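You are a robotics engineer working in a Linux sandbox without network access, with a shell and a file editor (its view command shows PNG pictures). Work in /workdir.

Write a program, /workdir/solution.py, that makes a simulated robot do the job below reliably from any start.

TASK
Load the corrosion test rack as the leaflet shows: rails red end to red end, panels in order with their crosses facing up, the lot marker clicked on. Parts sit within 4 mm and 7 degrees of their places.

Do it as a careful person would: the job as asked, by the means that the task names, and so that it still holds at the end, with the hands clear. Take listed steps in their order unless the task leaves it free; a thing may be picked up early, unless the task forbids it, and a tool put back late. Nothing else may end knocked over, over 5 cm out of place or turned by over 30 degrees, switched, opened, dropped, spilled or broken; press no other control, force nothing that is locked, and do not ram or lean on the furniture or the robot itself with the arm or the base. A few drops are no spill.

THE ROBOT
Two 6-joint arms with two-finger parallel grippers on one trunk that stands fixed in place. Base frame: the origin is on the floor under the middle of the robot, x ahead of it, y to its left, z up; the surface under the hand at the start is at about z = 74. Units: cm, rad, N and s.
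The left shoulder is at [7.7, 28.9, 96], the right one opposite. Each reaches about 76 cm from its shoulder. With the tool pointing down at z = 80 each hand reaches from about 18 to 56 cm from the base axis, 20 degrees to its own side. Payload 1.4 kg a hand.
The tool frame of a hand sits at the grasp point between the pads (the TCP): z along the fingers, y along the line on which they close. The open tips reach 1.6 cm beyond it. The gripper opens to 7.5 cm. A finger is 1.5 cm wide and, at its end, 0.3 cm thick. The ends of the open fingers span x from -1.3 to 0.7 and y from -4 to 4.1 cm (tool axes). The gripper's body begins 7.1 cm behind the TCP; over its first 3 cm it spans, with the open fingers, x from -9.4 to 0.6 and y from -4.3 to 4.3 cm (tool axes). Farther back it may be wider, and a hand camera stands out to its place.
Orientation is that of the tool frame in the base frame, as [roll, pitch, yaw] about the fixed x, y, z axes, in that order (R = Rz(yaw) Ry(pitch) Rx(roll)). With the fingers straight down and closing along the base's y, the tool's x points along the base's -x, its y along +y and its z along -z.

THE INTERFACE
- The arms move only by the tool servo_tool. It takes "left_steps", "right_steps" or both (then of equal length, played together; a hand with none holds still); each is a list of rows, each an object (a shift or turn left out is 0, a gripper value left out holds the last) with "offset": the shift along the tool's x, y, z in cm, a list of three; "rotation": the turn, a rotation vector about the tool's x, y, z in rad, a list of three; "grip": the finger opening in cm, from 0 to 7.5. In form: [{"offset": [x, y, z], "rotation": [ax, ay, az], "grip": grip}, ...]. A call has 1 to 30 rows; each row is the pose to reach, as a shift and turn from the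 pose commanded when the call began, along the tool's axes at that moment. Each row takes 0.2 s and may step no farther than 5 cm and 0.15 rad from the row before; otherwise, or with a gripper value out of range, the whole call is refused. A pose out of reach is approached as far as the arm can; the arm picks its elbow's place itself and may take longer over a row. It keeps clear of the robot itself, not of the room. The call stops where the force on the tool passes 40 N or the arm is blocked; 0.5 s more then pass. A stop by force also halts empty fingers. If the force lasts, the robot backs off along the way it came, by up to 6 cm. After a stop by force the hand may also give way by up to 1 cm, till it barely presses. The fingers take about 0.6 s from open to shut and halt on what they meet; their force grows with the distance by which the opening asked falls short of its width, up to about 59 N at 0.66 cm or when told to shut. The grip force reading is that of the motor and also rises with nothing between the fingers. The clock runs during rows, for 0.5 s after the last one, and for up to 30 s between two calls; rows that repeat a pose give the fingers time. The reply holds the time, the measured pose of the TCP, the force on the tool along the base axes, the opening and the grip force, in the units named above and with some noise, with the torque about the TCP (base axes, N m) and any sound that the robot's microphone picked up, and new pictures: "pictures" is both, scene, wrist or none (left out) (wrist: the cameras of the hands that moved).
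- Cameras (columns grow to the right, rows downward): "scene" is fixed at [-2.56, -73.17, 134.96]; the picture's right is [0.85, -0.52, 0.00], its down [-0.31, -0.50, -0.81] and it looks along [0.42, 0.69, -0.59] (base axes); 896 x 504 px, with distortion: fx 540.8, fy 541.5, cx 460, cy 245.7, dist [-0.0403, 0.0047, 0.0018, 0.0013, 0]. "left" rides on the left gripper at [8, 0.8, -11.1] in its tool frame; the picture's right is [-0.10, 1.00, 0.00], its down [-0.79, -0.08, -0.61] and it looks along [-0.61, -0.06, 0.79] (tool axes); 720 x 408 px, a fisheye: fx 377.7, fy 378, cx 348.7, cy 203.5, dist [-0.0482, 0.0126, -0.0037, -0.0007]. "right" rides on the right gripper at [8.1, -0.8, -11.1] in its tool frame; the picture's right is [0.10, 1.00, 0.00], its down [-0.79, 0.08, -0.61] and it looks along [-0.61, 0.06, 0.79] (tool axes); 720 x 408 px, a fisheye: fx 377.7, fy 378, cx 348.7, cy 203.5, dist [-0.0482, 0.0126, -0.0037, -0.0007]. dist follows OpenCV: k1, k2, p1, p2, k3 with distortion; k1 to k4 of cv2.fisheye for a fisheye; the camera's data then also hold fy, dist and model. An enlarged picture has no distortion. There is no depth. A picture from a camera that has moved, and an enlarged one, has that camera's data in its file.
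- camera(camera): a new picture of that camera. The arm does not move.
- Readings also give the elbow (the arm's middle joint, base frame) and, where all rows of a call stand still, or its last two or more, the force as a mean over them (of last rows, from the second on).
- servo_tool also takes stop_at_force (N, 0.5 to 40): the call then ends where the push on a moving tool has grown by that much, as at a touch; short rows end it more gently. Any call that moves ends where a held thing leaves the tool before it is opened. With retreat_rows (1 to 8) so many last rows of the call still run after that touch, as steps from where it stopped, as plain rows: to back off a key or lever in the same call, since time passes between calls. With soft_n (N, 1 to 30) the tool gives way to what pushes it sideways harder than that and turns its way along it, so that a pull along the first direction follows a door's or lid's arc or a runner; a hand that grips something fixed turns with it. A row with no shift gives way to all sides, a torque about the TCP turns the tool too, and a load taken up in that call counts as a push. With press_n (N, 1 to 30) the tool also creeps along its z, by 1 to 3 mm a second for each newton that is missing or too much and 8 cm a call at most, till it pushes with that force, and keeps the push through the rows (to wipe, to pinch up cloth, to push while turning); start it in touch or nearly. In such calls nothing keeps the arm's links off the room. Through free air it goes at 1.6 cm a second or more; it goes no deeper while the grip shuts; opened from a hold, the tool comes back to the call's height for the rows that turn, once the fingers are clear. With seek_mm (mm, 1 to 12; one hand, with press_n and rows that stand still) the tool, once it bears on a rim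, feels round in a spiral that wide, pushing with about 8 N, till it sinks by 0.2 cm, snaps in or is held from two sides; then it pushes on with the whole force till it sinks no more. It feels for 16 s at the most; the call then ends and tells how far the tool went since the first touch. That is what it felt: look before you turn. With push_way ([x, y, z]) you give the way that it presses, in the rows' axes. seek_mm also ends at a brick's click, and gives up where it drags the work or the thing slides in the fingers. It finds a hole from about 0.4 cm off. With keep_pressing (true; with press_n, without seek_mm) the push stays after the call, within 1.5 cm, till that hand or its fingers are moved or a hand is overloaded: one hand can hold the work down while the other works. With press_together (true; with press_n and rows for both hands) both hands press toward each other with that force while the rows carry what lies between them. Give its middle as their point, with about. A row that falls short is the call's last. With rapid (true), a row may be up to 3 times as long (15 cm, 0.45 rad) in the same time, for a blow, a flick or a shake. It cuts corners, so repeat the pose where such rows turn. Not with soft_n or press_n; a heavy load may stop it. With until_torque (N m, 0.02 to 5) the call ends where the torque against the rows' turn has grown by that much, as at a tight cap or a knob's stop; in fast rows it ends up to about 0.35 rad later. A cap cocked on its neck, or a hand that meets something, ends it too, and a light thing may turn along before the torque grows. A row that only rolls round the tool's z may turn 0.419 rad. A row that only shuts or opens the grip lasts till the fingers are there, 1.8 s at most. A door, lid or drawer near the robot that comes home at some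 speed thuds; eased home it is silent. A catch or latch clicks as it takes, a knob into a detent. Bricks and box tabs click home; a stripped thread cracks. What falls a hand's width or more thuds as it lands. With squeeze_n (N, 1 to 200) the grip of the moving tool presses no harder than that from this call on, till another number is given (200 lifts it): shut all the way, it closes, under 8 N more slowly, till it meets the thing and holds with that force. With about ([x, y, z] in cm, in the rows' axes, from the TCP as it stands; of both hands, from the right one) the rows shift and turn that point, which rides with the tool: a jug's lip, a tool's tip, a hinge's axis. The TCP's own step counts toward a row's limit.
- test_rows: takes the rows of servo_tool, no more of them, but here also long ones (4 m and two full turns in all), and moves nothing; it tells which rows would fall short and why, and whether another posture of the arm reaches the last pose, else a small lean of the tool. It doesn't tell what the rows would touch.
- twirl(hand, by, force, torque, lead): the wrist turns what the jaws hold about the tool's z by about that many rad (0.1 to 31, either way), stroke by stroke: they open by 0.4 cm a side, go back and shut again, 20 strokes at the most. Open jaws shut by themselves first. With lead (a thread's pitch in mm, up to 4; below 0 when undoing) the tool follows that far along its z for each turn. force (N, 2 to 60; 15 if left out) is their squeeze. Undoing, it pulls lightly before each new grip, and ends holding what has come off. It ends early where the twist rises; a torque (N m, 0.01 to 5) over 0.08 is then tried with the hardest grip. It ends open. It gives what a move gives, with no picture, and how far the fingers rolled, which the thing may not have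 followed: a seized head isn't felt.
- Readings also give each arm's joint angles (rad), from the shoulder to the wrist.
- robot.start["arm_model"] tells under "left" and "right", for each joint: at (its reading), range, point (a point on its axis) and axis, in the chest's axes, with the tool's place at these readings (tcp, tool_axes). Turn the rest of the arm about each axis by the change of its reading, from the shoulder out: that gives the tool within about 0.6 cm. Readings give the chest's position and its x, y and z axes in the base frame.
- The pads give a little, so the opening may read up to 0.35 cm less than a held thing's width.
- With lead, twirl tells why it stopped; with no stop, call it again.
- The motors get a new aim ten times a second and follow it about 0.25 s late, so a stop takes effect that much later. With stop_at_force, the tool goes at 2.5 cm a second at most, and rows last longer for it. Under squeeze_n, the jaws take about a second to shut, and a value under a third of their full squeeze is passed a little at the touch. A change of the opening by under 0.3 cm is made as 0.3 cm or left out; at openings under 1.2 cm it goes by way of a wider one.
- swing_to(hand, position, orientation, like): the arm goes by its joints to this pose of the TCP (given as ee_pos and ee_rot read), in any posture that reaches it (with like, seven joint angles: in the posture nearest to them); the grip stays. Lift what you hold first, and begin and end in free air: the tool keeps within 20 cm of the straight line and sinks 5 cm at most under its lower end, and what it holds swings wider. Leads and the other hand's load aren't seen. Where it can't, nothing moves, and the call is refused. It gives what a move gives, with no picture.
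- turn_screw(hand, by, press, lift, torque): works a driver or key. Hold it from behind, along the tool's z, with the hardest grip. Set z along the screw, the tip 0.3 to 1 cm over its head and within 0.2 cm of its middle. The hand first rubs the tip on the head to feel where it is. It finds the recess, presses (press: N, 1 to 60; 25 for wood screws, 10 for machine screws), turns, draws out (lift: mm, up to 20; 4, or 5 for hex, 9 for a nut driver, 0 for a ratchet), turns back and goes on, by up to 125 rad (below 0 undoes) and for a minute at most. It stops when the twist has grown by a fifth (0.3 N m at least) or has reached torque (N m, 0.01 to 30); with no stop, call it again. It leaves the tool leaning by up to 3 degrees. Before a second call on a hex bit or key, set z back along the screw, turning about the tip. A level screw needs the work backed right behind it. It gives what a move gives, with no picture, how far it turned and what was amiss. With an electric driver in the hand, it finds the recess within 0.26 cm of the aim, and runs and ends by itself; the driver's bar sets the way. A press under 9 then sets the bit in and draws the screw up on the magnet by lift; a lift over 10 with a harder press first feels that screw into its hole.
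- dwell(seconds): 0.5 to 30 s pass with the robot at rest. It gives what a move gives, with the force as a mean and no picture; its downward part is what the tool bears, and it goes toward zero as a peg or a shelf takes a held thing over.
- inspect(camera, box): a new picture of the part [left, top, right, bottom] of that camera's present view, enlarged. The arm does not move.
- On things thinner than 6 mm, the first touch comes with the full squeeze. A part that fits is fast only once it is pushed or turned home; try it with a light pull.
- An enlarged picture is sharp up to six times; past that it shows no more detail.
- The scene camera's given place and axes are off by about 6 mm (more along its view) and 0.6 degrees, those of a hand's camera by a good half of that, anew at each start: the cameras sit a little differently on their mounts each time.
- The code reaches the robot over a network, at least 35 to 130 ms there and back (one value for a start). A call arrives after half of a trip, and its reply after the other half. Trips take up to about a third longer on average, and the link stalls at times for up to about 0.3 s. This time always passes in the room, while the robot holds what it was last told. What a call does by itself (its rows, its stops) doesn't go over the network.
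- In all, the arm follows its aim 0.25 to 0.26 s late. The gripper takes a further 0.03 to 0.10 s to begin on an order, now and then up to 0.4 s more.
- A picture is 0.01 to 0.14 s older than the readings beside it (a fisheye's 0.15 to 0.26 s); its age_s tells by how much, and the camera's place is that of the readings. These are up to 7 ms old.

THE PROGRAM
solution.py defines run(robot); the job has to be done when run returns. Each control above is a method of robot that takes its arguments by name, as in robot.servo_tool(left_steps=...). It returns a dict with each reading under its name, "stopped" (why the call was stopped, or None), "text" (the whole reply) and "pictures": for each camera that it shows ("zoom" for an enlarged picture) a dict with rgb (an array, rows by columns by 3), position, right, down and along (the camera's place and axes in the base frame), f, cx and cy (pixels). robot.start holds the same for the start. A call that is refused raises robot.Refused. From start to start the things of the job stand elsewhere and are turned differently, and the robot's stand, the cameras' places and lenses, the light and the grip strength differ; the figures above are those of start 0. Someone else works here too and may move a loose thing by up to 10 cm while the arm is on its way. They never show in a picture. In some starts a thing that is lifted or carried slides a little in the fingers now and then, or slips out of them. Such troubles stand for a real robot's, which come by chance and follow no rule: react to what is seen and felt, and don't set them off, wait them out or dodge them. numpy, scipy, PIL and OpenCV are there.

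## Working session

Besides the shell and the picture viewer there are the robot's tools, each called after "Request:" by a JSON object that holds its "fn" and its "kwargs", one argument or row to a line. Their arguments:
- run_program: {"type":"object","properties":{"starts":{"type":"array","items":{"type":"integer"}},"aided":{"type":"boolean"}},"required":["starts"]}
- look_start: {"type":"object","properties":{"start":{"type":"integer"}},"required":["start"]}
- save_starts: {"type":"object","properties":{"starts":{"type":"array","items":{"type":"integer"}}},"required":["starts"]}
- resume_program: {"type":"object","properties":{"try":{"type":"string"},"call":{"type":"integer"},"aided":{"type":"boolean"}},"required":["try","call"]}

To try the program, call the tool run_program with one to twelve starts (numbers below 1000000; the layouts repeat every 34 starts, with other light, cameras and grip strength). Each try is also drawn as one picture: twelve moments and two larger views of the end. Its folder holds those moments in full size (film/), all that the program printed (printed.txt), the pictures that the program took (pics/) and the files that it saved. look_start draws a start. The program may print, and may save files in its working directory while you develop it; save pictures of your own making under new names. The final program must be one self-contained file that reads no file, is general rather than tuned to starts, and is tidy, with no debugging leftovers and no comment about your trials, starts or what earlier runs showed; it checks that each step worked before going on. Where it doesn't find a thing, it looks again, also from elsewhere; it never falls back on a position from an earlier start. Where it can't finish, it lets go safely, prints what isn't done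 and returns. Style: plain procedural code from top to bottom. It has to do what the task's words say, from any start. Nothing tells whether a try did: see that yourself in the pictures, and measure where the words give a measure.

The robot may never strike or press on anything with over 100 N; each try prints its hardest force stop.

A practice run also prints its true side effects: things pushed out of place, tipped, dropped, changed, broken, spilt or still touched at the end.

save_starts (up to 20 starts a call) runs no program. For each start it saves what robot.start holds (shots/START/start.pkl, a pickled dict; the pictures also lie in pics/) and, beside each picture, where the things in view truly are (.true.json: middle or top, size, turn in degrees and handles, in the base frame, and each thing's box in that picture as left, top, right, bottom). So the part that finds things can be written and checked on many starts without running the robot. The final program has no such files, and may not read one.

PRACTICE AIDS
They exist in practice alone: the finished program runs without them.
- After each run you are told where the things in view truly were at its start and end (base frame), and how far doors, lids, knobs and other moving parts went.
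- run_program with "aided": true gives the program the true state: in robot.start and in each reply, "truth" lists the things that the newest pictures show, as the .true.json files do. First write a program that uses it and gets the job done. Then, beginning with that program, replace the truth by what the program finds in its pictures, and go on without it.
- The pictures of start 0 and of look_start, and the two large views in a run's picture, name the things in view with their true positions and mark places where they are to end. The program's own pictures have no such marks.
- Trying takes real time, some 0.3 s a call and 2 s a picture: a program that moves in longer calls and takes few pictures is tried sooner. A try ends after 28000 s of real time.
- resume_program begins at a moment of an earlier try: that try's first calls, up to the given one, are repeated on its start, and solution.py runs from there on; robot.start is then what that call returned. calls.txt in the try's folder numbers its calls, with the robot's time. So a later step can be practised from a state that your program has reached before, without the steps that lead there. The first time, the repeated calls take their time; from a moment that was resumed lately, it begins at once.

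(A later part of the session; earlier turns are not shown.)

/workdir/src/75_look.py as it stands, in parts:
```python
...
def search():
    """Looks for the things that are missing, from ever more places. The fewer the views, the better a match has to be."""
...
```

Request:
{"fn": "run_program", "kwargs": {
  "starts": [49,105,122,91,95,97,98,45]
}}

```text
start 49: the program ran to its end; ended at 747 s after 483 calls; force stops 0; side effects: none; picture: runs/037_start49/film.png
truly, at the start (base frame, cm): panel rack base middle [47.1, -22.8, 77.4], turned -90.0 degrees; slotted rail middle [35.0, -19.8, 76.7], turned 96.0 degrees; slotted rail middle [61.0, -23.2, 76.7], turned 87.0 degrees; zinc plated test panel middle [48.0, -49.8, 78.9], turned 180.0 degrees; copper plated test panel middle [55.1, -3.8, 78.9], turned 0.0 degrees; black oxide test panel middle [55.0, -41.8, 78.9], turned 180.0 degrees; blue painted test panel middle [48.2, 4.2, 78.9], turned 180.0 degrees; yellow painted test panel middle [41.0, -41.8, 78.9], turned 0.0 degrees; green painted test panel middle [41.1, -3.8, 78.9], turned 180.0 degrees; lot marker middle [39.0, -55.0, 76.1], turned 59.0 degrees; corrosion test kit board middle [45.1, -22.8, 75.3], turned -90.0 degrees; yellow banana plug middle [55.2, 27.0, 74.6], turned -90.0 degrees; yellow banana plug middle [55.2, 23.0, 74.6], turned -90.0 degrees; red banana plug middle [55.2, 18.5, 74.6], turned -90.0 degrees; red banana plug middle [55.2, 14.5, 74.6], turned -90.0 degrees
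truly, at the end (base frame, cm): panel rack base middle [47.1, -23.0, 77.4], turned -91.0 degrees; slotted rail middle [48.6, -23.0, 78.2], turned -91.0 degrees; slotted rail middle [45.6, -23.0, 78.2], turned -91.0 degrees; zinc plated test panel middle [47.3, -14.8, 81.5], turned -91.0 degrees; copper plated test panel middle [47.3, -17.7, 81.5], turned -91.0 degrees; black oxide test panel middle [47.2, -20.6, 81.5], turned -91.0 degrees; blue painted test panel middle [47.3, -23.5, 81.5], turned -91.0 degrees; yellow painted test panel middle [46.9, -26.4, 81.5], turned -91.0 degrees; green painted test panel middle [46.9, -29.3, 81.5], turned -91.0 degrees; lot marker middle [46.9, -34.4, 79.9], turned -95.0 degrees

start 105: the program ran to its end; ended at 1153 s after 776 calls; force stops 0; side effects: none; picture: runs/037_start105/film.png
truly, at the start (base frame, cm): panel rack base middle [36.5, -7.1, 77.4], turned 89.0 degrees; slotted rail middle [41.9, -15.0, 76.7], turned -89.0 degrees; slotted rail middle [60.9, -14.7, 76.7], turned 91.0 degrees; zinc plated test panel middle [52.8, -41.8, 78.9], turned -179.0 degrees; copper plated test panel middle [59.2, 4.3, 78.9], turned 1.0 degrees; black oxide test panel middle [59.7, -33.7, 78.9], turned -179.0 degrees; blue painted test panel middle [52.1, 12.2, 78.9], turned -179.0 degrees; yellow painted test panel middle [45.7, -33.9, 78.9], turned 1.0 degrees; green painted test panel middle [45.2, 4.1, 78.9], turned -179.0 degrees; lot marker middle [44.0, -39.5, 76.1], turned -134.0 degrees; red banana plug middle [60.2, 24.5, 74.6], turned -90.0 degrees; red banana plug middle [60.2, 28.5, 74.6], turned -90.0 degrees; yellow banana plug middle [60.2, 33.0, 74.6], turned -90.0 degrees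; black banana plug middle [60.2, -52.5, 74.6], turned -90.0 degrees; corrosion test kit board middle [49.4, -14.9, 75.3], turned -89.0 degrees; black banana plug middle [60.2, -56.5, 74.6], turned -90.0 degrees
truly, at the end (base frame, cm): panel rack base middle [37.5, -1.7, 77.4], turned 87.0 degrees; slotted rail middle [36.0, -1.7, 78.2], turned 87.0 degrees; slotted rail middle [39.0, -1.8, 78.2], turned 87.0 degrees; zinc plated test panel middle [36.9, -10.0, 81.5], turned 87.0 degrees; copper plated test panel middle [37.3, -7.1, 81.5], turned 87.0 degrees; black oxide test panel middle [37.3, -4.2, 81.5], turned 87.0 degrees; blue painted test panel middle [37.5, -1.3, 81.5], turned 87.0 degrees; yellow painted test panel middle [37.7, 1.6, 81.5], turned 87.0 degrees; green painted test panel middle [37.9, 4.5, 81.5], turned 87.0 degrees; lot marker middle [38.1, 9.6, 79.9], turned -157.0 degrees
setback black the black or the base has shifted
setback black the black did not go in
setback black the black did not go in
setback black the black did not go in
setback black the black did not go in
setback black the black did not go in
setback black the black did not go in

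start 122: the program ran to its end; ended at 926 s after 621 calls; force stops 0; side effects: none; picture: runs/037_start122/film.png
truly, at the start (base frame, cm): panel rack base middle [34.3, -1.8, 77.4], turned 91.0 degrees; slotted rail middle [40.7, -9.1, 76.7], turned -90.0 degrees; slotted rail middle [61.9, -11.5, 76.7], turned 89.0 degrees; zinc plated test panel middle [51.0, -36.2, 78.9], turned 180.0 degrees; copper plated test panel middle [58.3, 9.8, 78.9], turned 0.0 degrees; black oxide test panel middle [58.1, -28.2, 78.9], turned 180.0 degrees; blue painted test panel middle [51.4, 17.8, 78.9], turned 180.0 degrees; yellow painted test panel middle [44.1, -28.1, 78.9], turned 0.0 degrees; green painted test panel middle [44.3, 9.9, 78.9], turned 180.0 degrees; lot marker middle [35.2, -31.0, 76.1], turned 13.0 degrees; corrosion test kit board middle [48.2, -9.1, 75.3], turned -90.0 degrees; red banana plug middle [60.2, 29.5, 74.6], turned -90.0 degrees; black banana plug middle [60.2, -47.5, 74.6], turned -90.0 degrees; black banana plug middle [60.2, -51.5, 74.6], turned -90.0 degrees; red banana plug middle [60.2, 33.5, 74.6], turned -90.0 degrees; green banana plug middle [60.2, -56.0, 74.6], turned -90.0 degrees
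truly, at the end (base frame, cm): panel rack base middle [35.3, -1.3, 77.4], turned 89.0 degrees; slotted rail middle [33.8, -1.2, 78.2], turned 89.0 degrees; slotted rail middle [36.8, -1.3, 78.2], turned 89.0 degrees; zinc plated test panel middle [35.2, -9.5, 81.5], turned 89.0 degrees; copper plated test panel middle [35.5, -6.6, 81.5], turned 89.0 degrees; black oxide test panel middle [35.4, -3.7, 81.5], turned 89.0 degrees; blue painted test panel middle [35.3, -0.8, 81.5], turned 89.0 degrees; yellow painted test panel middle [35.4, 2.1, 81.5], turned 89.0 degrees; green painted test panel middle [35.4, 5.0, 81.5], turned 89.0 degrees; lot marker middle [35.5, 10.1, 79.9], turned -180.0 degrees

start 91: the program ran to its end; ended at 818 s after 527 calls; force stops 0; side effects: none; picture: runs/037_start91/film.png
truly, at the start (base frame, cm): panel rack base middle [28.0, -4.8, 76.9], turned 92.0 degrees; slotted rail middle [37.1, -8.4, 76.7], turned -90.0 degrees; slotted rail middle [56.1, -8.3, 76.7], turned 90.0 degrees; zinc plated test panel middle [47.7, -35.3, 78.9], turned -180.0 degrees; copper plated test panel middle [54.5, 10.7, 78.9], turned 0.0 degrees; black oxide test panel middle [54.7, -27.3, 78.9], turned -180.0 degrees; blue painted test panel middle [47.5, 18.7, 78.9], turned -180.0 degrees; yellow painted test panel middle [40.7, -27.4, 78.9], turned 0.0 degrees; green painted test panel middle [40.5, 10.6, 78.9], turned -180.0 degrees; lot marker middle [33.3, -35.8, 76.1], turned -150.0 degrees; red banana plug middle [55.2, 29.5, 74.6], turned -90.0 degrees; red banana plug middle [55.2, 33.5, 74.6], turned -90.0 degrees; yellow banana plug middle [55.2, 38.0, 74.6], turned -90.0 degrees; black banana plug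 middle [55.2, -47.5, 74.6], turned -90.0 degrees; black banana plug middle [55.2, -51.5, 74.6], turned -90.0 degrees; green banana plug middle [55.2, -56.0, 74.6], turned -90.0 degrees
truly, at the end (base frame, cm): panel rack base middle [31.4, -1.4, 77.4], turned 91.0 degrees; slotted rail middle [29.9, -1.5, 78.2], turned 91.0 degrees; slotted rail middle [32.9, -1.4, 78.2], turned 91.0 degrees; zinc plated test panel middle [31.4, -9.7, 81.5], turned 91.0 degrees; copper plated test panel middle [31.5, -6.8, 81.5], turned 91.0 degrees; black oxide test panel middle [31.5, -3.9, 81.5], turned 91.0 degrees; blue painted test panel middle [31.3, -1.0, 81.5], turned 91.0 degrees; yellow painted test panel middle [31.3, 1.9, 81.5], turned 91.0 degrees; green painted test panel middle [31.4, 4.8, 81.5], turned 91.0 degrees; lot marker middle [31.3, 10.0, 79.9], turned -46.0 degrees; green banana plug middle [55.2, -56.0, 74.6], turned -90.0 degrees; black banana plug middle [55.2, -51.5, 74.6], turned -90.0 degrees; green banana plug middle [55.2, -60.0, 74.6], turned -90.0 degrees; black banana plug middle [55.2, -47.5, 74.6], turned -90.0 degrees

start 95: the program ran to its end; ended at 748 s after 481 calls; force stops 0; side effects: none; picture: runs/037_start95/film.png
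truly, at the start (base frame, cm): panel rack base middle [42.8, -18.9, 77.4], turned 93.0 degrees; slotted rail middle [33.0, -14.7, 76.7], turned -91.0 degrees; slotted rail middle [52.0, -15.1, 76.7], turned 89.0 degrees; zinc plated test panel middle [42.9, -41.9, 78.9], turned 179.0 degrees; copper plated test panel middle [51.0, 3.9, 78.9], turned -1.0 degrees; black oxide test panel middle [50.1, -34.1, 78.9], turned 179.0 degrees; blue painted test panel middle [44.2, 12.1, 78.9], turned 179.0 degrees; yellow painted test panel middle [36.1, -33.8, 78.9], turned -1.0 degrees; green painted test panel middle [37.0, 4.2, 78.9], turned 179.0 degrees; lot marker middle [31.6, -54.9, 74.9], turned 89.0 degrees; corrosion test kit board middle [40.5, -14.9, 75.3], turned -91.0 degrees; red banana plug middle [50.2, 24.5, 74.6], turned -90.0 degrees; red banana plug middle [50.2, 28.5, 74.6], turned -90.0 degrees; yellow banana plug middle [50.2, 33.0, 74.6], turned -90.0 degrees; yellow banana plug middle [50.2, 37.0, 74.6], turned -90.0 degrees; leaflet middle [70.4, -13.5, 87.3], turned -87.0 degrees
truly, at the end (base frame, cm): panel rack base middle [42.9, -18.9, 77.4], turned 93.0 degrees; slotted rail middle [41.4, -18.9, 78.2], turned 93.0 degrees; slotted rail middle [44.4, -18.8, 78.2], turned 93.0 degrees; zinc plated test panel middle [43.2, -27.1, 81.5], turned 93.0 degrees; copper plated test panel middle [43.2, -24.2, 81.5], turned 93.0 degrees; black oxide test panel middle [43.1, -21.3, 81.5], turned 93.0 degrees; blue painted test panel middle [42.9, -18.4, 81.5], turned 93.0 degrees; yellow painted test panel middle [42.7, -15.5, 81.5], turned 93.0 degrees; green painted test panel middle [42.6, -12.6, 81.5], turned 93.0 degrees; lot marker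 middle [42.3, -7.5, 79.9], turned 164.0 degrees; yellow banana plug middle [50.2, 37.0, 74.6], turned -90.0 degrees; yellow banana plug middle [50.2, 33.0, 74.6], turned -90.0 degrees

start 97: the program ran to its end; ended at 805 s after 502 calls; force stops 0; side effects: none; picture: runs/037_start97/film.png
truly, at the start (base frame, cm): panel rack base middle [41.5, -9.0, 77.4], turned -90.0 degrees; slotted rail middle [32.0, -9.0, 76.7], turned -90.0 degrees; slotted rail middle [58.6, -10.3, 74.4], turned 98.0 degrees; zinc plated test panel middle [42.5, -36.0, 78.9], turned 180.0 degrees; copper plated test panel middle [49.5, 10.0, 78.9], turned 0.0 degrees; black oxide test panel middle [49.5, -28.0, 78.9], turned 180.0 degrees; blue painted test panel middle [42.5, 18.0, 78.9], turned 180.0 degrees; yellow painted test panel middle [35.5, -28.0, 78.9], turned 0.0 degrees; green painted test panel middle [35.5, 10.0, 78.9], turned 180.0 degrees; lot marker middle [27.7, -39.2, 76.1], turned 73.0 degrees; corrosion test kit board middle [39.5, -9.0, 75.3], turned -90.0 degrees; red banana plug middle [50.2, 29.5, 74.6], turned -90.0 degrees; red banana plug middle [50.2, 33.5, 74.6], turned -90.0 degrees; yellow banana plug middle [50.2, 38.0, 74.6], turned -90.0 degrees; yellow banana plug middle [50.2, 42.0, 74.6], turned -90.0 degrees; leaflet middle [72.4, -16.0, 87.3], turned -89.0 degrees
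truly, at the end (base frame, cm): panel rack base middle [41.8, -8.9, 77.4], turned -89.0 degrees; slotted rail middle [40.3, -8.9, 78.2], turned -89.0 degrees; slotted rail middle [43.3, -8.9, 78.2], turned -89.0 degrees; zinc plated test panel middle [41.8, -0.6, 81.5], turned -89.0 degrees; copper plated test panel middle [41.7, -3.5, 81.5], turned -89.0 degrees; black oxide test panel middle [41.9, -6.4, 81.5], turned -89.0 degrees; blue painted test panel middle [41.8, -9.3, 81.5], turned -89.0 degrees; yellow painted test panel middle [41.9, -12.2, 81.5], turned -89.0 degrees; green painted test panel middle [41.8, -15.1, 81.5], turned -89.0 degrees; lot marker middle [41.9, -20.3, 79.9], turned -129.0 degrees; green banana plug middle [50.2, -56.0, 74.6], turned -90.0 degrees; black banana plug middle [50.2, -51.5, 74.6], turned -90.0 degrees; green banana plug middle [50.2, -60.0, 74.6], turned -90.0 degrees; black banana plug middle [50.2, -47.5, 74.6], turned -90.0 degrees

start 98: the program ran to its end; ended at 992 s after 606 calls; force stops 0; side effects: none; picture: runs/037_start98/film.png
truly, at the start (base frame, cm): panel rack base middle [52.4, -17.8, 77.4], turned 92.0 degrees; slotted rail middle [40.9, -8.6, 76.7], turned -92.0 degrees; slotted rail middle [59.9, -9.1, 76.7], turned 88.0 degrees; zinc plated test panel middle [50.7, -35.9, 78.9], turned 178.0 degrees; copper plated test panel middle [58.9, 9.9, 78.9], turned -2.0 degrees; black oxide test panel middle [57.9, -28.1, 78.9], turned 178.0 degrees; blue painted test panel middle [52.2, 18.1, 78.9], turned 178.0 degrees; yellow painted test panel middle [43.9, -27.7, 78.9], turned -2.0 degrees; green painted test panel middle [45.0, 10.3, 78.9], turned 178.0 degrees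; lot marker middle [33.8, -13.2, 76.1], turned -44.0 degrees; corrosion test kit board middle [48.4, -8.8, 75.3], turned -92.0 degrees; black banana plug middle [60.2, -47.5, 74.6], turned -90.0 degrees; black banana plug middle [60.2, -51.5, 74.6], turned -90.0 degrees; red banana plug middle [60.2, 29.5, 74.6], turned -90.0 degrees; green banana plug middle [60.2, -56.0, 74.6], turned -90.0 degrees; green banana plug middle [60.2, -60.0, 74.6], turned -90.0 degrees
truly, at the end (base frame, cm): panel rack base middle [52.4, -17.9, 77.4], turned 92.0 degrees; slotted rail middle [53.9, -17.8, 78.2], turned 92.0 degrees; slotted rail middle [50.9, -17.9, 78.2], turned 92.0 degrees; zinc plated test panel middle [52.7, -26.0, 81.5], turned 92.0 degrees; copper plated test panel middle [52.7, -23.1, 81.5], turned 92.0 degrees; black oxide test panel middle [52.4, -20.2, 81.5], turned 92.0 degrees; blue painted test panel middle [52.4, -17.3, 81.5], turned 92.0 degrees; yellow painted test panel middle [52.3, -14.4, 81.5], turned 92.0 degrees; green painted test panel middle [52.1, -11.6, 81.5], turned 92.0 degrees; lot marker middle [51.9, -6.5, 79.9], turned 124.0 degrees

start 45: the program ran to its end; ended at 1277 s after 767 calls; force stops 0; side effects: none; picture: runs/037_start45/film.png
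truly, at the start (base frame, cm): panel rack base middle [28.5, -12.3, 77.4], turned -100.0 degrees; slotted rail middle [35.7, -19.3, 76.7], turned -91.0 degrees; slotted rail middle [54.7, -19.5, 76.7], turned 89.0 degrees; zinc plated test panel middle [45.9, -46.4, 78.9], turned 179.0 degrees; copper plated test panel middle [53.4, -0.5, 78.9], turned -1.0 degrees; black oxide test panel middle [52.9, -38.5, 78.9], turned 179.0 degrees; blue painted test panel middle [46.5, 7.6, 78.9], turned 179.0 degrees; yellow painted test panel middle [38.9, -38.3, 78.9], turned -1.0 degrees; green painted test panel middle [39.4, -0.4, 78.9], turned 179.0 degrees; lot marker middle [32.7, -48.7, 76.1], turned -155.0 degrees; corrosion test kit board middle [43.2, -19.4, 75.3], turned -91.0 degrees; yellow banana plug middle [55.2, 32.0, 74.6], turned -90.0 degrees; yellow banana plug middle [55.2, 28.0, 74.6], turned -90.0 degrees; red banana plug middle [55.2, 23.5, 74.6], turned -90.0 degrees; red banana plug middle [55.2, 19.5, 74.6], turned -90.0 degrees; leaflet middle [74.0, -27.2, 87.3], turned -82.0 degrees
truly, at the end (base frame, cm): panel rack base middle [30.5, -11.6, 77.4], turned -92.0 degrees; slotted rail middle [32.0, -11.6, 78.2], turned -92.0 degrees; slotted rail middle [29.0, -11.5, 78.2], turned -92.0 degrees; zinc plated test panel middle [30.8, -3.4, 81.5], turned -92.0 degrees; copper plated test panel middle [30.7, -6.3, 81.5], turned -92.0 degrees; black oxide test panel middle [30.6, -9.2, 81.5], turned -92.0 degrees; blue painted test panel middle [30.5, -12.1, 81.5], turned -92.0 degrees; yellow painted test panel middle [30.5, -15.0, 81.5], turned -92.0 degrees; green painted test panel middle [30.3, -17.9, 81.5], turned -92.0 degrees;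 lot marker middle [30.1, -23.0, 79.9], turned -104.0 degrees
setback first rail the first rail is not where it was
setback first rail the fingers missed the first rail
setback first rail the second rail is not where it was
setback first rail the base is not where it was
setback zinc the zinc or the base has shifted
setback copper the copper or the base has shifted
setback yellow the yellow does not sit right
setback marker the marker does not sit right
```

```bash
cd /workdir; ./lg 037_start105 'STEP\|SETBACK\|THING base' 130 | head -50; ./ev 037 105 34 1
```

```text
  19.2 THING base [36.75 -5.63 77.32] [-0.08  0.06 89.74] False 0.0
  19.2 STEP first rail pick right 2.76 0.8 [ 0.26  0.   -0.97 -8.65  0.    2.64]
  73.6 STEP first rail place right 0.35 None 
 123.3 STEP second rail pick right 1.83 0.8 [ 0.    0.   -1.   -5.57  0.    2.66]
 150.6 STEP second rail place right 0.38 None 
 200.9 STEP zinc pick right 0.7 0.3 [ 0.    0.   -1.    0.    0.    7.11]
 222.0 STEP zinc place right 0.15 None 
 269.8 STEP copper pick left 2.11 0.3 [-0.   -0.87 -0.5   0.    0.61  6.76]
 298.4 STEP copper place left 1.09 None 
 335.6 STEP black pick right 6.2 5.0 [-0.5  -0.   -0.87  0.35  0.    7.01]
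 372.6 STEP black rest right 5.17 None 
 395.7 SETBACK the black or the base has shifted
 398.1 STEP black rest right 5.2 None 
 431.3 SETBACK the black did not go in
 431.3 STEP black rest right 5.23 None 
 464.4 SETBACK the black did not go in
 464.4 STEP black rest right 5.32 None 
 507.8 SETBACK the black did not go in
 507.8 STEP black rest right 5.48 None 
 539.8 SETBACK the black did not go in
 539.8 STEP black rest right 5.75 None 
 575.6 SETBACK the black did not go in
 575.6 STEP black rest right 6.52 None 
 607.9 STEP black pick right 3.98 5.0 [ 0.26  0.   -0.97 -0.18  0.    7.09]
 629.6 STEP black place right 2.18 None 
 670.0 SETBACK the black did not go in
 670.0 STEP black rest right 9.89 None 
 712.5 STEP black pick right 7.36 0.3 [ 0.    0.87 -0.5   0.   -2.01  5.85]
 735.7 STEP black hand over right 6.02 0.3 [-0.   -0.71 -0.71  0.    1.8   6.9 ]
 776.5 STEP black place left 0.17 None 
 814.8 STEP blue pick right 1.72 0.3 [-0.   -0.87 -0.5   0.    2.01  5.85]
 849.7 STEP blue place right 0.96 None 
 898.0 STEP yellow pick right 0.36 0.3 [ 0.    0.   -1.    0.    0.    7.11]
 919.2 STEP yellow place right 0.17 None 
 958.8 STEP green pick right 0.5 0.3 [-0.   -0.5  -0.87  0.    0.35  7.01]
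 983.0 STEP green place right 0.1 None 
1029.4 STEP marker pick right 0.97 1.8 [ 0.88  0.   -0.47 -0.98  0.    0.67]
1051.7 STEP marker place right 0.24 None 
1116.1 STEP press marker left 3 0.16
1152.3 THING base [37.65 -0.27 77.3 ] [ 0.    0.   86.99] False 0.0
  STEP black rest right 5.17 None
379.0 s63r
  match black edges 0.71 0.72 80.0 [-0. 0.01 -0. 0.03 0.01 0.01]
  hold black [-0.11 -0.01 0.03 0.06 -0.14 -0.04] spread 0.41 1
  stage 0 [ 0.16 -0.06 3.41] [-0.17 -0.79 0.01] error 0.17
381.2 s64r
387.9 s65l
387.9 s66lz
  match black edges 0.53 0.7 146.0 [ 0.01 -0.3 -0.24 -6.14 -0.05 -0.02]
  hold black [-0.39 -0.01 0.33 0.13 6. -0.11] spread 0.15 2
  SETBACK the black or the base has shifted
  STEP black rest right 5.2 None
399.6 s67r
  match black edges 0.54 0.54 77.0 [-0.02 -0. 0.01 -0. 0.12 0.02]
  hold black [-0.4 -0. 0.32 0.04 6. -0.03] spread 0.42 1
  stage 0 [ 0.07 -0.13 3.44] [-0.41 -0.34 -0.28] error 0.15
401.9 s68r
408.7 s69l
408.7 s70lz
  match black edges 0.52 0.54 162.0 [ 0.02 -0.01 0.02 0.06 -0.13 -0.05]
  hold black [-0.4 -0.01 0.3 0.15 5.94 -0.1 ] spread 0.16 2
  stage 1 [ 0.12 -0.05 1.21] [ 0.08 0.14 -0.31] error 0.14
419.7 s71r
  match black edges 0.56 0.59 45.0 [-0.03 -0. -0.02 -0.01 0.15 0.06]
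  hold black [-0.38 0. 0.31 0.02 5.95 -0.02] spread 0.63 1
  stage 2 [ 0.04 -0.09 -0.04] [-0.35 -0.05 0.17] error 0.1
423.5 s72r
  match black edges 0.58 0.58 48.0 [ 0. -0. -0.01 -0.01 -0. -0. ]
  hold black [-0.38 0. 0.31 0.02 5.96 -0.02] spread 0.58 1
  stage 3 [-0. -0.07 0.07] [ 0.08 -0.09 0.09] error 0.07
428.3 s73r
  match black edges 0.56 0.75 44.0 [ 0. 0. -0.02 -0.02 -0. -0. ]
  hold black [-0.36 0. 0.33 0.02 5.99 -0.03] spread 0.68 1
  inserted [-0.08 -0.07 1.5 ] [-0.23 2.23 0.63]
  SETBACK the black did not go in 
```

```bash
cd /workdir && grep -h 'inserted\|hold black\|SETBACK\|snap.*zoom' runs/037_start105/log.txt | awk '$1>335 && $1<720' | sed 's/ cpu.*//' | cut -c1-120 | tr -s ' ' | awk '{k=$2} k=="hold"{h=$0;next} {if(h)print h;h="";print}' ; grep -h '  servo' runs/037_start105/log.txt | awk '$1>423 && $1<432' | cut -c1-140; ./sm 037 105:66 105:70 105:72 105:73
```

```text
 335.6 snap 58 zoom scene
 379.0 hold black [-0.11 -0.01 0.03 0.06 -0.14 -0.04] spread 0.41 1
 387.9 snap 66 zoom left
 387.9 hold black [-0.39 -0.01 0.33 0.13 6. -0.11] spread 0.15 2
 395.7 SETBACK the black or the base has shifted
 399.6 hold black [-0.4 -0. 0.32 0.04 6. -0.03] spread 0.42 1
 408.7 snap 70 zoom left
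 428.3 hold black [-0.36 0. 0.33 0.02 5.99 -0.03] spread 0.68 1
 428.3 inserted [-0.08 -0.07 1.5 ] [-0.23 2.23 0.63]
 431.3 SETBACK the black did not go in
 432.8 hold black [-0.37 -0. 0.32 0.05 6.01 -0.04] spread 0.44 1
 441.5 snap 77 zoom left
 461.2 hold black [-0.38 0. 0.34 0.02 5.11 -0.03] spread 0.68 1
 461.2 inserted [-0.15 0.05 1.51] [-0.15 2.51 0.83]
 464.4 SETBACK the black did not go in
 465.9 hold black [-0.38 -0.01 0.33 0.05 5.13 -0.03] spread 0.43 1
 474.7 snap 84 zoom left
 504.8 hold black [-0.37 0. 0.32 0.01 5.33 -0.01] spread 0.68 1
 504.8 inserted [-0.13 0.09 1.51] [-0.12 2.53 0.86]
 507.8 SETBACK the black did not go in
 509.4 hold black [-0.36 -0. 0.32 0.05 5.33 -0.05] spread 0.44 1
 517.6 snap 93 zoom left
 536.8 hold black [-0.35 0. 0.3 0.02 5.41 -0.03] spread 0.68 1
 536.8 inserted [-0.12 0.07 1.52] [-0.09 2.1 1.09]
 539.8 SETBACK the black did not go in
 541.3 hold black [-0.35 -0. 0.29 0.02 5.43 -0.02] spread 0.43 1
 549.8 snap 100 zoom left
 572.6 hold black [-0.3 0. 0.22 0.01 3.62 -0.02] spread 0.68 1
 572.6 inserted [-0.16 0. 1.51] [-0.19 2.34 1.07]
 575.6 SETBACK the black did not go in
 577.2 hold black [-0.3 0. 0.22 0.01 3.62 -0.02] spread 0.42 1
 585.7 snap 108 zoom left
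 602.5 hold black [-0.25 0. 0.17 0.01 2.06 -0.02] spread 0.93 1
 602.5 inserted [-0.02 0.05 -0.07] [0.1 0.14 0.19]
 639.3 hold black [ 0.07 0.01 -0.07 -0.09 0.18 -0.04] spread 0.22 1
 647.7 snap 118 zoom left
 666.6 hold black [ 0.05 0.01 -0.04 -0.08 0.24 -0.03] spread 0.23 1
 666.6 inserted [ 0.15 -0.35 1.14] [-1.19 -0.87 0.18]
 670.0 SETBACK the black did not go in
 679.2 hold black [ 0.04 0.01 -0.04 -0.06 0.28 -0.05] spread 0.21 1
 687.1 snap 125 zoom left
 707.1 hold black [ 0.14 0. -0.17 0.01 0.03 -0. ] spread 0.22 1
 707.1 inserted [0.01 0.18 0.04] [0.26 0.13 0.04]
 423.5   servo right 1 F [ 0.4 -0.7  0.7] op 4.9 lag [-0.07  0.    0.07 -0.07 -0.14  0.07]
 425.5   servo right 3 F [ 0.  -2.1  0.5] op 4.9 lag [-0.09  0.03  0.04  0.11  0.04 -0.01]
 426.9   servo right 3 F [-1.2 -2.1  5.4] op 4.9 lag [-0.05  0.13  0.35  0.53  0.27 -0.14]
 428.3   servo right 3 F [-0.3 -3.2  7.8] op 4.9 lag [0.09 0.57 0.7  2.22 0.09 0.17]
 431.3   servo right 8 F [ 3.2  0.9 -1.3] op 4.9 lag [ 0.   -0.01 -0.21 -0.31  0.12 -0.39]
```

View /workdir/my/m.png

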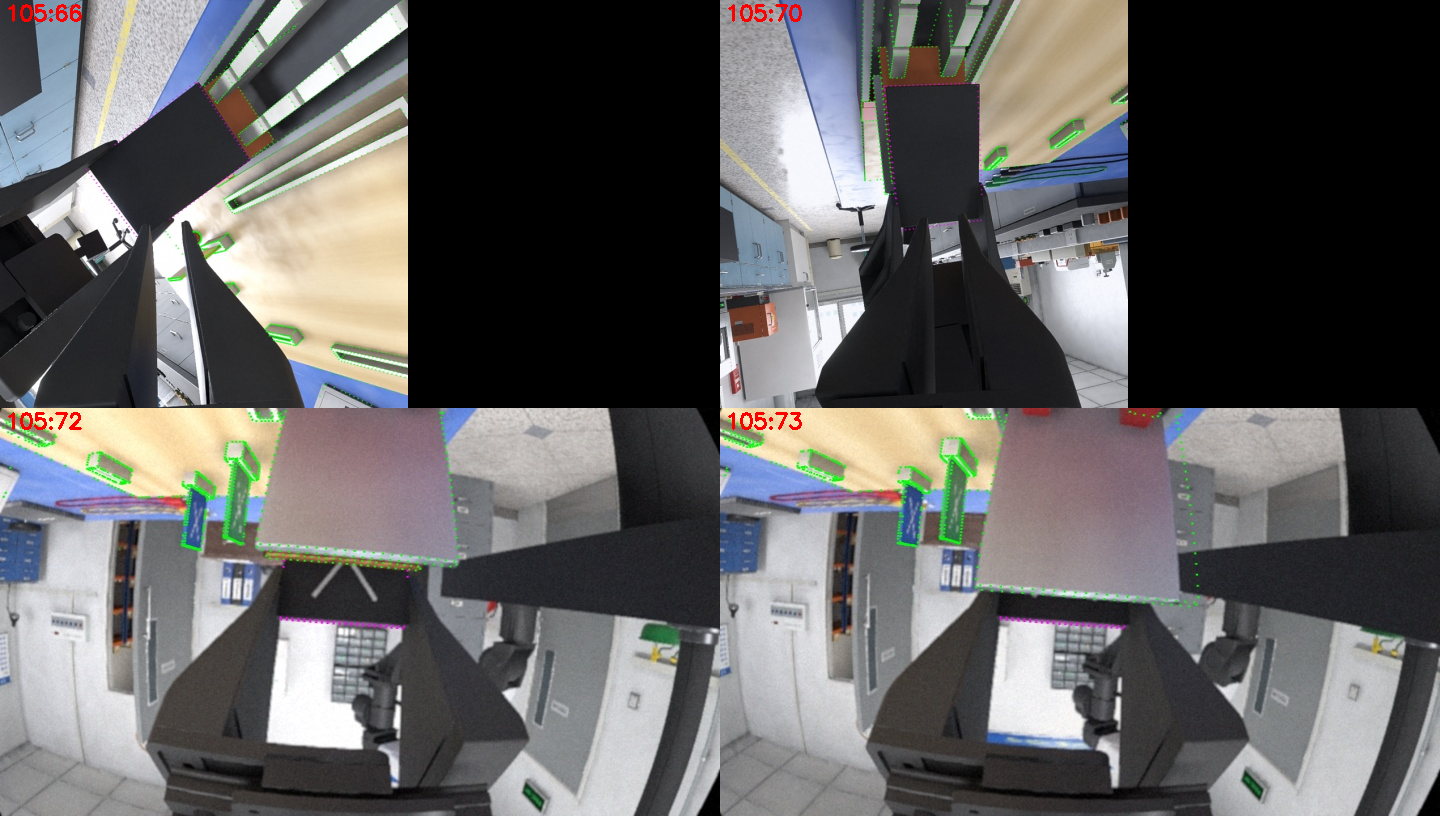

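```bash
cd /workdir && grep -h 'match base\|SETBACK\|STEP' runs/037_start105/log.txt | python3 -c "
import sys,re
for l in sys.stdin:
    if 'match' in l:
        v=list(map(float,re.search(r'\[(.*)\]',l).group(1).split()))
        if abs(v[0])+abs(v[1])>.2: print(l[:7],'base',v)
    elif 'SETBACK' in l: print(l.rstrip()[:60])
"; ./lg 037_start45 'STEP\|SETBACK\|search' 110 | head -40
```

```text
 395.7 SETBACK the black or the base has shifted
 428.3  base [0.16, 0.85, 0.0, 0.0, 0.0, -0.07]
 431.3 SETBACK the black did not go in
 461.2  base [0.21, 0.91, 0.0, 0.0, 0.0, -0.39]
 464.4 SETBACK the black did not go in
 504.8  base [0.19, 0.92, 0.0, 0.0, 0.0, -0.26]
 507.8 SETBACK the black did not go in
 536.8  base [0.17, 0.84, 0.0, 0.0, 0.0, -0.25]
 539.8 SETBACK the black did not go in
 572.6  base [0.2, 0.94, 0.0, 0.0, 0.0, -0.13]
 575.6 SETBACK the black did not go in
 666.6  base [0.15, 0.37, 0.0, 0.0, 0.0, 0.19]
 670.0 SETBACK the black did not go in
  52.6 search ['second rail'] [ 43.07 -41.59  78.2 ]
  58.7 search ['second rail'] [ 43.07 -41.59  78.2 ]
  65.8 search ['second rail'] [ 43.07 -41.59  78.2 ]
  78.2 search ['second rail'] [42.99  2.41 78.2 ]
  90.3 search ['second rail'] [ 43.03 -19.59  78.2 ]
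 107.1 STEP base pick right 0.29 6.55 [ 0.    0.   -1.    0.    0.    3.21]
 130.5 STEP base place right 0.13 None 
 141.6 STEP press first rail right 3 0.73
 164.3 SETBACK the first rail is not where it was
 177.8 search ['first rail'] [ 56.7  -18.71  78.2 ]
 187.7 search ['first rail'] [ 56.7  -18.71  78.2 ]
 200.3 STEP first rail pick right 1.23 0.8 [ 0.    0.   -1.    6.01  0.    2.66]
 229.8 SETBACK the fingers missed the first rail
 244.3 search ['first rail'] [ 52.24 -22.41  78.2 ]
 253.1 search ['first rail'] [ 52.24 -22.41  78.2 ]
 267.6 STEP first rail pick right 2.41 0.8 [-0.26 -0.   -0.97  0.4   0.    2.64]
 303.1 STEP first rail place right 1.84 None 
 307.4 SETBACK the second rail is not where it was
 318.9 search ['second rail'] [ 35.1 -19.5  78.2]
 328.6 search ['second rail'] [ 35.1 -19.5  78.2]
 337.7 search ['second rail'] [ 35.1 -19.5  78.2]
 350.4 STEP first rail place right 1.83 None 
 381.2 SETBACK the base is not where it was
 393.0 search ['base'] [ 30.19 -12.67  78.2 ]
 401.2 STEP first rail rest right 4.12 None 
 429.1 STEP first rail pick right 1.15 0.8 [ 0.    0.   -1.    6.01  0.    2.66]
 446.5 STEP first rail place right 0.34 None 
 497.8 STEP second rail pick right 1.11 0.8 [ 0.    0.   -1.    6.01  0.    2.66]
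 523.2 STEP second rail place right 0.33 None 
 576.8 STEP zinc pick right 0.54 0.3 [ 0.    0.5  -0.87  0.   -0.35  7.01]
 602.2 STEP zinc place right 0.22 None 
 608.5 SETBACK the zinc or the base has shifted
 608.5 STEP zinc place right 0.21 None 
 643.7 STEP copper pick right 2.48 0.3 [ 0.    0.26 -0.97  0.   -1.48  7.09]
 665.4 STEP copper place right 0.75 None 
 690.3 SETBACK the copper or the base has shifted
 692.6 STEP copper place right 0.65 None 
 732.5 STEP black pick right 0.5 0.3 [ 0.    0.26 -0.97  0.   -0.18  7.09]
 755.5 STEP black place right 0.23 None 
 796.7 STEP blue pick left 0.34 0.3 [ 0.    0.26 -0.97  0.   -0.18  7.09]
```

```bash
cd /workdir && grep -h 'tint\|guess.*rail\|THING.*rail\|match.*rail\|SETBACK\|snap\|STEP' runs/037_start45/log.txt | awk '$1<165' | sed 's/ cpu.*//' | tr -s ' ' | cut -c1-110 | awk '!/guess/ || $(NF-2)>0.45' | head -80; ./sm 037 45:1 45:2 45:4 45:3
```

```text
 7.0 tint scene [ 0.03 -0.06 0. ] 399
 7.0 tint left [-0.02 -0.02 0. ] 339
 7.0 tint right [-0.05 0.01 0. ] 1396
 19.6 snap 1 look scene
 19.6 snap 2 zoom scene
 19.6 snap 3 zoom scene
 19.6 snap 4 zoom scene
 19.6 guess first rail [ 54.97 -19.94 77.07] [-0. 0. 1.] edges 0.47 colours 0.87
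 19.6 guess first rail [ 57.23 -18.18 75.34] [0.01 0.81 0.58] edges 0.54 colours 0.84
 19.6 guess first rail [ 58.61 -16.55 74.46] [-0.01 1. -0.02] edges 0.8 colours 0.75
 19.6 guess first rail [ 56.7 -18.71 75.61] [ 0. -1. -0.] edges 0.59 colours 0.82
 19.6 guess first rail [ 54.97 -19.94 77.07] [-0. 0. 1.] edges 0.46 colours 0.87
 19.6 guess second rail [ 8.69 -61.46 74.41] [-0. 1. -0.] edges 0.47 colours 0.57
 19.6 THING first rail [ 56.7 -18.71 75.61] [-69. -69.77 69.7 ] False 0.0
 52.6 snap 5 look scene
 52.6 snap 6 zoom scene
 58.7 snap 7 look right
 58.7 guess second rail [ 36.92 -17.51 75.58] [-0. 1. 0.] edges 0.58 colours 0.85
 65.8 snap 8 look right
 65.8 guess second rail [ 35.4 -16.89 75.41] [ 0.21 -0.87 -0.44] edges 0.53 colours 0.71
 65.8 guess second rail [ 36.91 -17.56 75.58] [-0. 1. -0.] edges 0.58 colours 0.84
 78.2 snap 9 look right
 78.2 guess second rail [ 35.54 -19.67 77. ] [-0. 0. 1.] edges 0.47 colours 0.9
 78.2 guess second rail [61.04 32.73 74.55] [-0.37 0.93 -0.01] edges 0.61 colours 0.0
 78.2 snap 10 zoom scene
 90.3 snap 11 look left
 90.3 guess second rail [ 35.49 -19.65 77. ] [-0. 0. 1.] edges 0.47 colours 0.82
 90.3 guess second rail [ 35.33 -20.58 75.61] [0.13 0.96 0.24] edges 0.53 colours 0.83
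 90.3 snap 12 zoom scene
 107.1 snap 13 look right
 107.1 guess second rail [ 35.1 -19.5 78.13] [ 0.18 -0.03 0.98] edges 0.56 colours 0.77
 107.1 STEP base pick right 0.29 6.55 [ 0. 0. -1. 0. 0. 3.21]
 116.4 snap 14 look right
 119.0 snap 15 look right
 126.3 snap 16 look right
 130.5 snap 17 look right
 130.5 STEP base place right 0.13 None 
 132.8 snap 18 look right
 134.8 snap 19 look right
 141.6 snap 20 look right
 141.6 STEP press first rail right 3 0.73
 164.3 snap 21 look right
 164.3 match first rail edges 0.25 0.31 151.0 colours 0.11 47 [-0.21 0.04 -0. 0. -0. -0.01]
 164.3 snap 22 zoom scene
 164.3 match first rail edges 0.35 0.38 326.0 colours 0.77 132 [-0.19 -0.09 -0.02 -0.02 -0.02 0.21]
 164.3 SETBACK the first rail is not where it was
```

View /workdir/my/m.png

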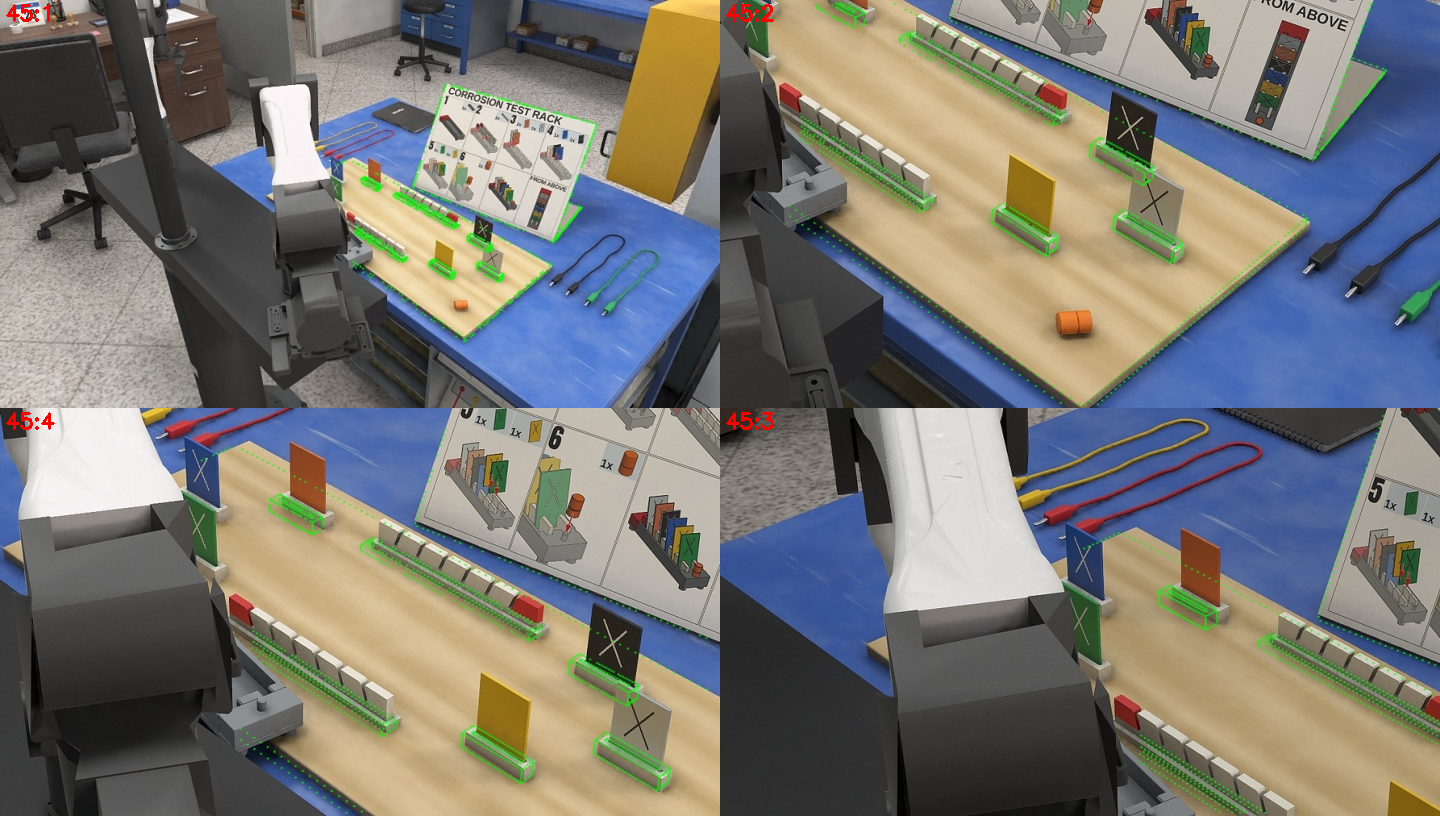

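```bash
cd /workdir && grep -h 'board\|locate\| zoom \|leaflet' runs/037_start45/log.txt | grep -v snap | awk '$1<110' | tr -s ' ' | cut -c1-110; echo; for r in runs/03[0-7]*; do echo -n "$(basename $r) "; grep -h ' board \[.*\] \[.*\] \[\|locate scene' $r/log.txt | head -3 | awk '{printf "%s ", ($2=="board")?$3$4:$4}'; grep -h ' zoom scene' $r/log.txt | grep -v snap | head -3 | awk '{printf "z%s ", $4}'; echo; done
```

```text
 7.0 board [0.64, 0.44] [ 43.03 -19.59 75.2 ] [-0. 0. 0.]
 7.0 locate scene 0.57 
 7.0 locate scene 0.58 
 7.0 locate scene 0.58 
 7.0 locate left 0.62 [-1.1 -0.21 -0.17 -2.13 -1. 2.64]
 7.0 locate left 0.61 [-1.65 -0.36 -0.64 -2.43 -1.64 3.17]
 7.0 locate left 0.6 [-1.31 -0.22 -0.34 -2.32 -1.14 2.87]
 7.0 locate right 0.65 [-0.05 -0.59 0. -3.13 1.03 2.57]
 7.0 leaflet 0.66 [22.27 -9.55 -1.18] [0. 0. 0.15]
 19.6 locate scene 0.57 
 19.6 locate scene 0.57 
 19.6 locate scene 0.57 
 19.6 zoom scene 0.44 [-0.04 0.22 0.12]
 19.6 zoom scene 0.39 [0.04 0.05 0.11]
 19.6 zoom scene 0.41 [-0.02 0.21 0.11]
 19.6 THING board [ 45.27 -19.58 75.6 ] [0. 0. 0.11] False 0.0
 19.6 THING leaflet [ 73.77 -27.85 81. ] [0.03 0.07 8.41] False 0.0
 52.6 locate scene 0.59 
 52.6 locate scene 0.62 
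 52.6 locate scene 0.62 
 52.6 zoom scene 0.41 [ 0.05 0.22 -0.06]
 58.7 locate right 0.78 [ 0.54 0.74 -0.04 -0.1 0.06 -0.07]
 65.8 locate right 0.76 [-0.09 -0.01 -0.24 -0.11 0.95 -0.16]
 78.2 locate right 0.63 [-0.19 0.09 0.02 0.46 1.22 -0.07]
 78.2 zoom scene 0.36 [0.11 0.02 0.13]
 90.3 locate left 0.54 [-0.19 -0.62 -0.48 0.35 -1.43 -0.51]
 90.3 locate left 0.53 [-0.19 -0.62 -0.48 0.38 -1.44 -0.5 ]
 90.3 locate left 0.67 [-0.15 -0.66 -0.37 0.4 -1.14 -0.45]
 90.3 zoom scene 0.41 [ 0.05 0.16 -0.04]
 107.1 locate right 0.48 [ 0.11 0.08 0.01 -0.28 0.25 0.16]
 107.1 locate right 0.47 [ 0.15 0.1 0.05 -0.46 0.43 0.16]
 107.1 locate right 0.59 [ 0.1 -0.08 0. -0.2 0.29 0.3 ]

030_start102 [0.7,0.44] 0.69 0.72 z0.81 z0.78 z0.76 
030_start123 [0.6,0.34] 0.65 0.63 z0.63 z0.63 z0.62 
030_start126 [0.62,0.34] 0.65 0.65 z0.69 z0.72 z0.71 
030_start71 [0.55,0.35] 0.55 0.54 z0.63 z0.61 z0.64 
030_start74 [0.65,0.29] 0.64 0.67 z0.62 z0.66 z0.64 
030_start79 [0.65,0.47] 0.66 0.67 z0.67 z0.66 z0.66 
030_start86 [0.66,0.46] 0.66 0.65 z0.69 z0.7 z0.69 
030_start88 [0.61,0.35] 0.6 0.34 z0.59 z0.64 z0.61 
031_start1 [0.65,0.39] 0.69 0.68 z0.65 z0.64 z0.63 
031_start13 [0.66,0.34] 0.67 0.68 z0.66 z0.69 z0.64 
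031_start5 [0.66,0.43] 0.63 0.64 z0.7 z0.62 z0.65 
031_start9 [0.68,0.4] 0.7 0.7 z0.76 z0.75 z0.74 
032_start1 [0.66,0.38] 0.69 0.7 z0.65 z0.64 z0.62 
032_start14 [0.67,0.28] 0.66 0.68 z0.71 z0.7 z0.71 
032_start2 [0.65,0.4] 0.67 0.67 z0.67 z0.65 z0.64 
032_start8 [0.68,0.34] 0.68 0.68 z0.71 z0.73 z0.71 
033_start108 [0.68,0.37] 0.71 0.73 z0.72 z0.71 z0.7 
033_start120 [0.73,0.45] 0.71 0.71 z0.73 z0.71 z0.72 
033_start35 [0.66,0.4] 0.54 0.28 z0.42 z0.36 z0.37 
033_start38 [0.65,0.47] 0.65 0.67 z0.74 z0.65 z0.67 
033_start41 [0.62,0.41] 0.65 0.65 z0.64 z0.62 z0.63 
033_start48 [0.68,0.39] 0.7 0.72 z0.72 z0.74 z0.72 
033_start49 [0.68,0.34] 0.67 0.67 z0.69 z0.68 z0.68 
033_start60 [0.67,0.44] 0.67 0.7 z0.73 z0.71 z0.7 
037_start105 [0.6,0.37] 0.62 0.65 z0.65 z0.63 z0.62 
037_start122 [0.64,0.36] 0.67 0.69 z0.7 z0.69 z0.69 
037_start45 [0.64,0.44] 0.57 0.58 z0.44 z0.39 z0.41 
037_start49 [0.68,0.33] 0.67 0.67 z0.68 z0.67 z0.68 
037_start91 [0.66,0.33] 0.66 0.66 z0.67 z0.67 z0.66 
037_start95 [0.65,0.42] 0.63 0.67 z0.66 z0.66 z0.65 
037_start97 [0.7,0.42] 0.69 0.75 z0.78 z0.78 z0.77 
037_start98 [0.67,0.34] 0.69 0.7 z0.68 z0.65 z0.67 
```

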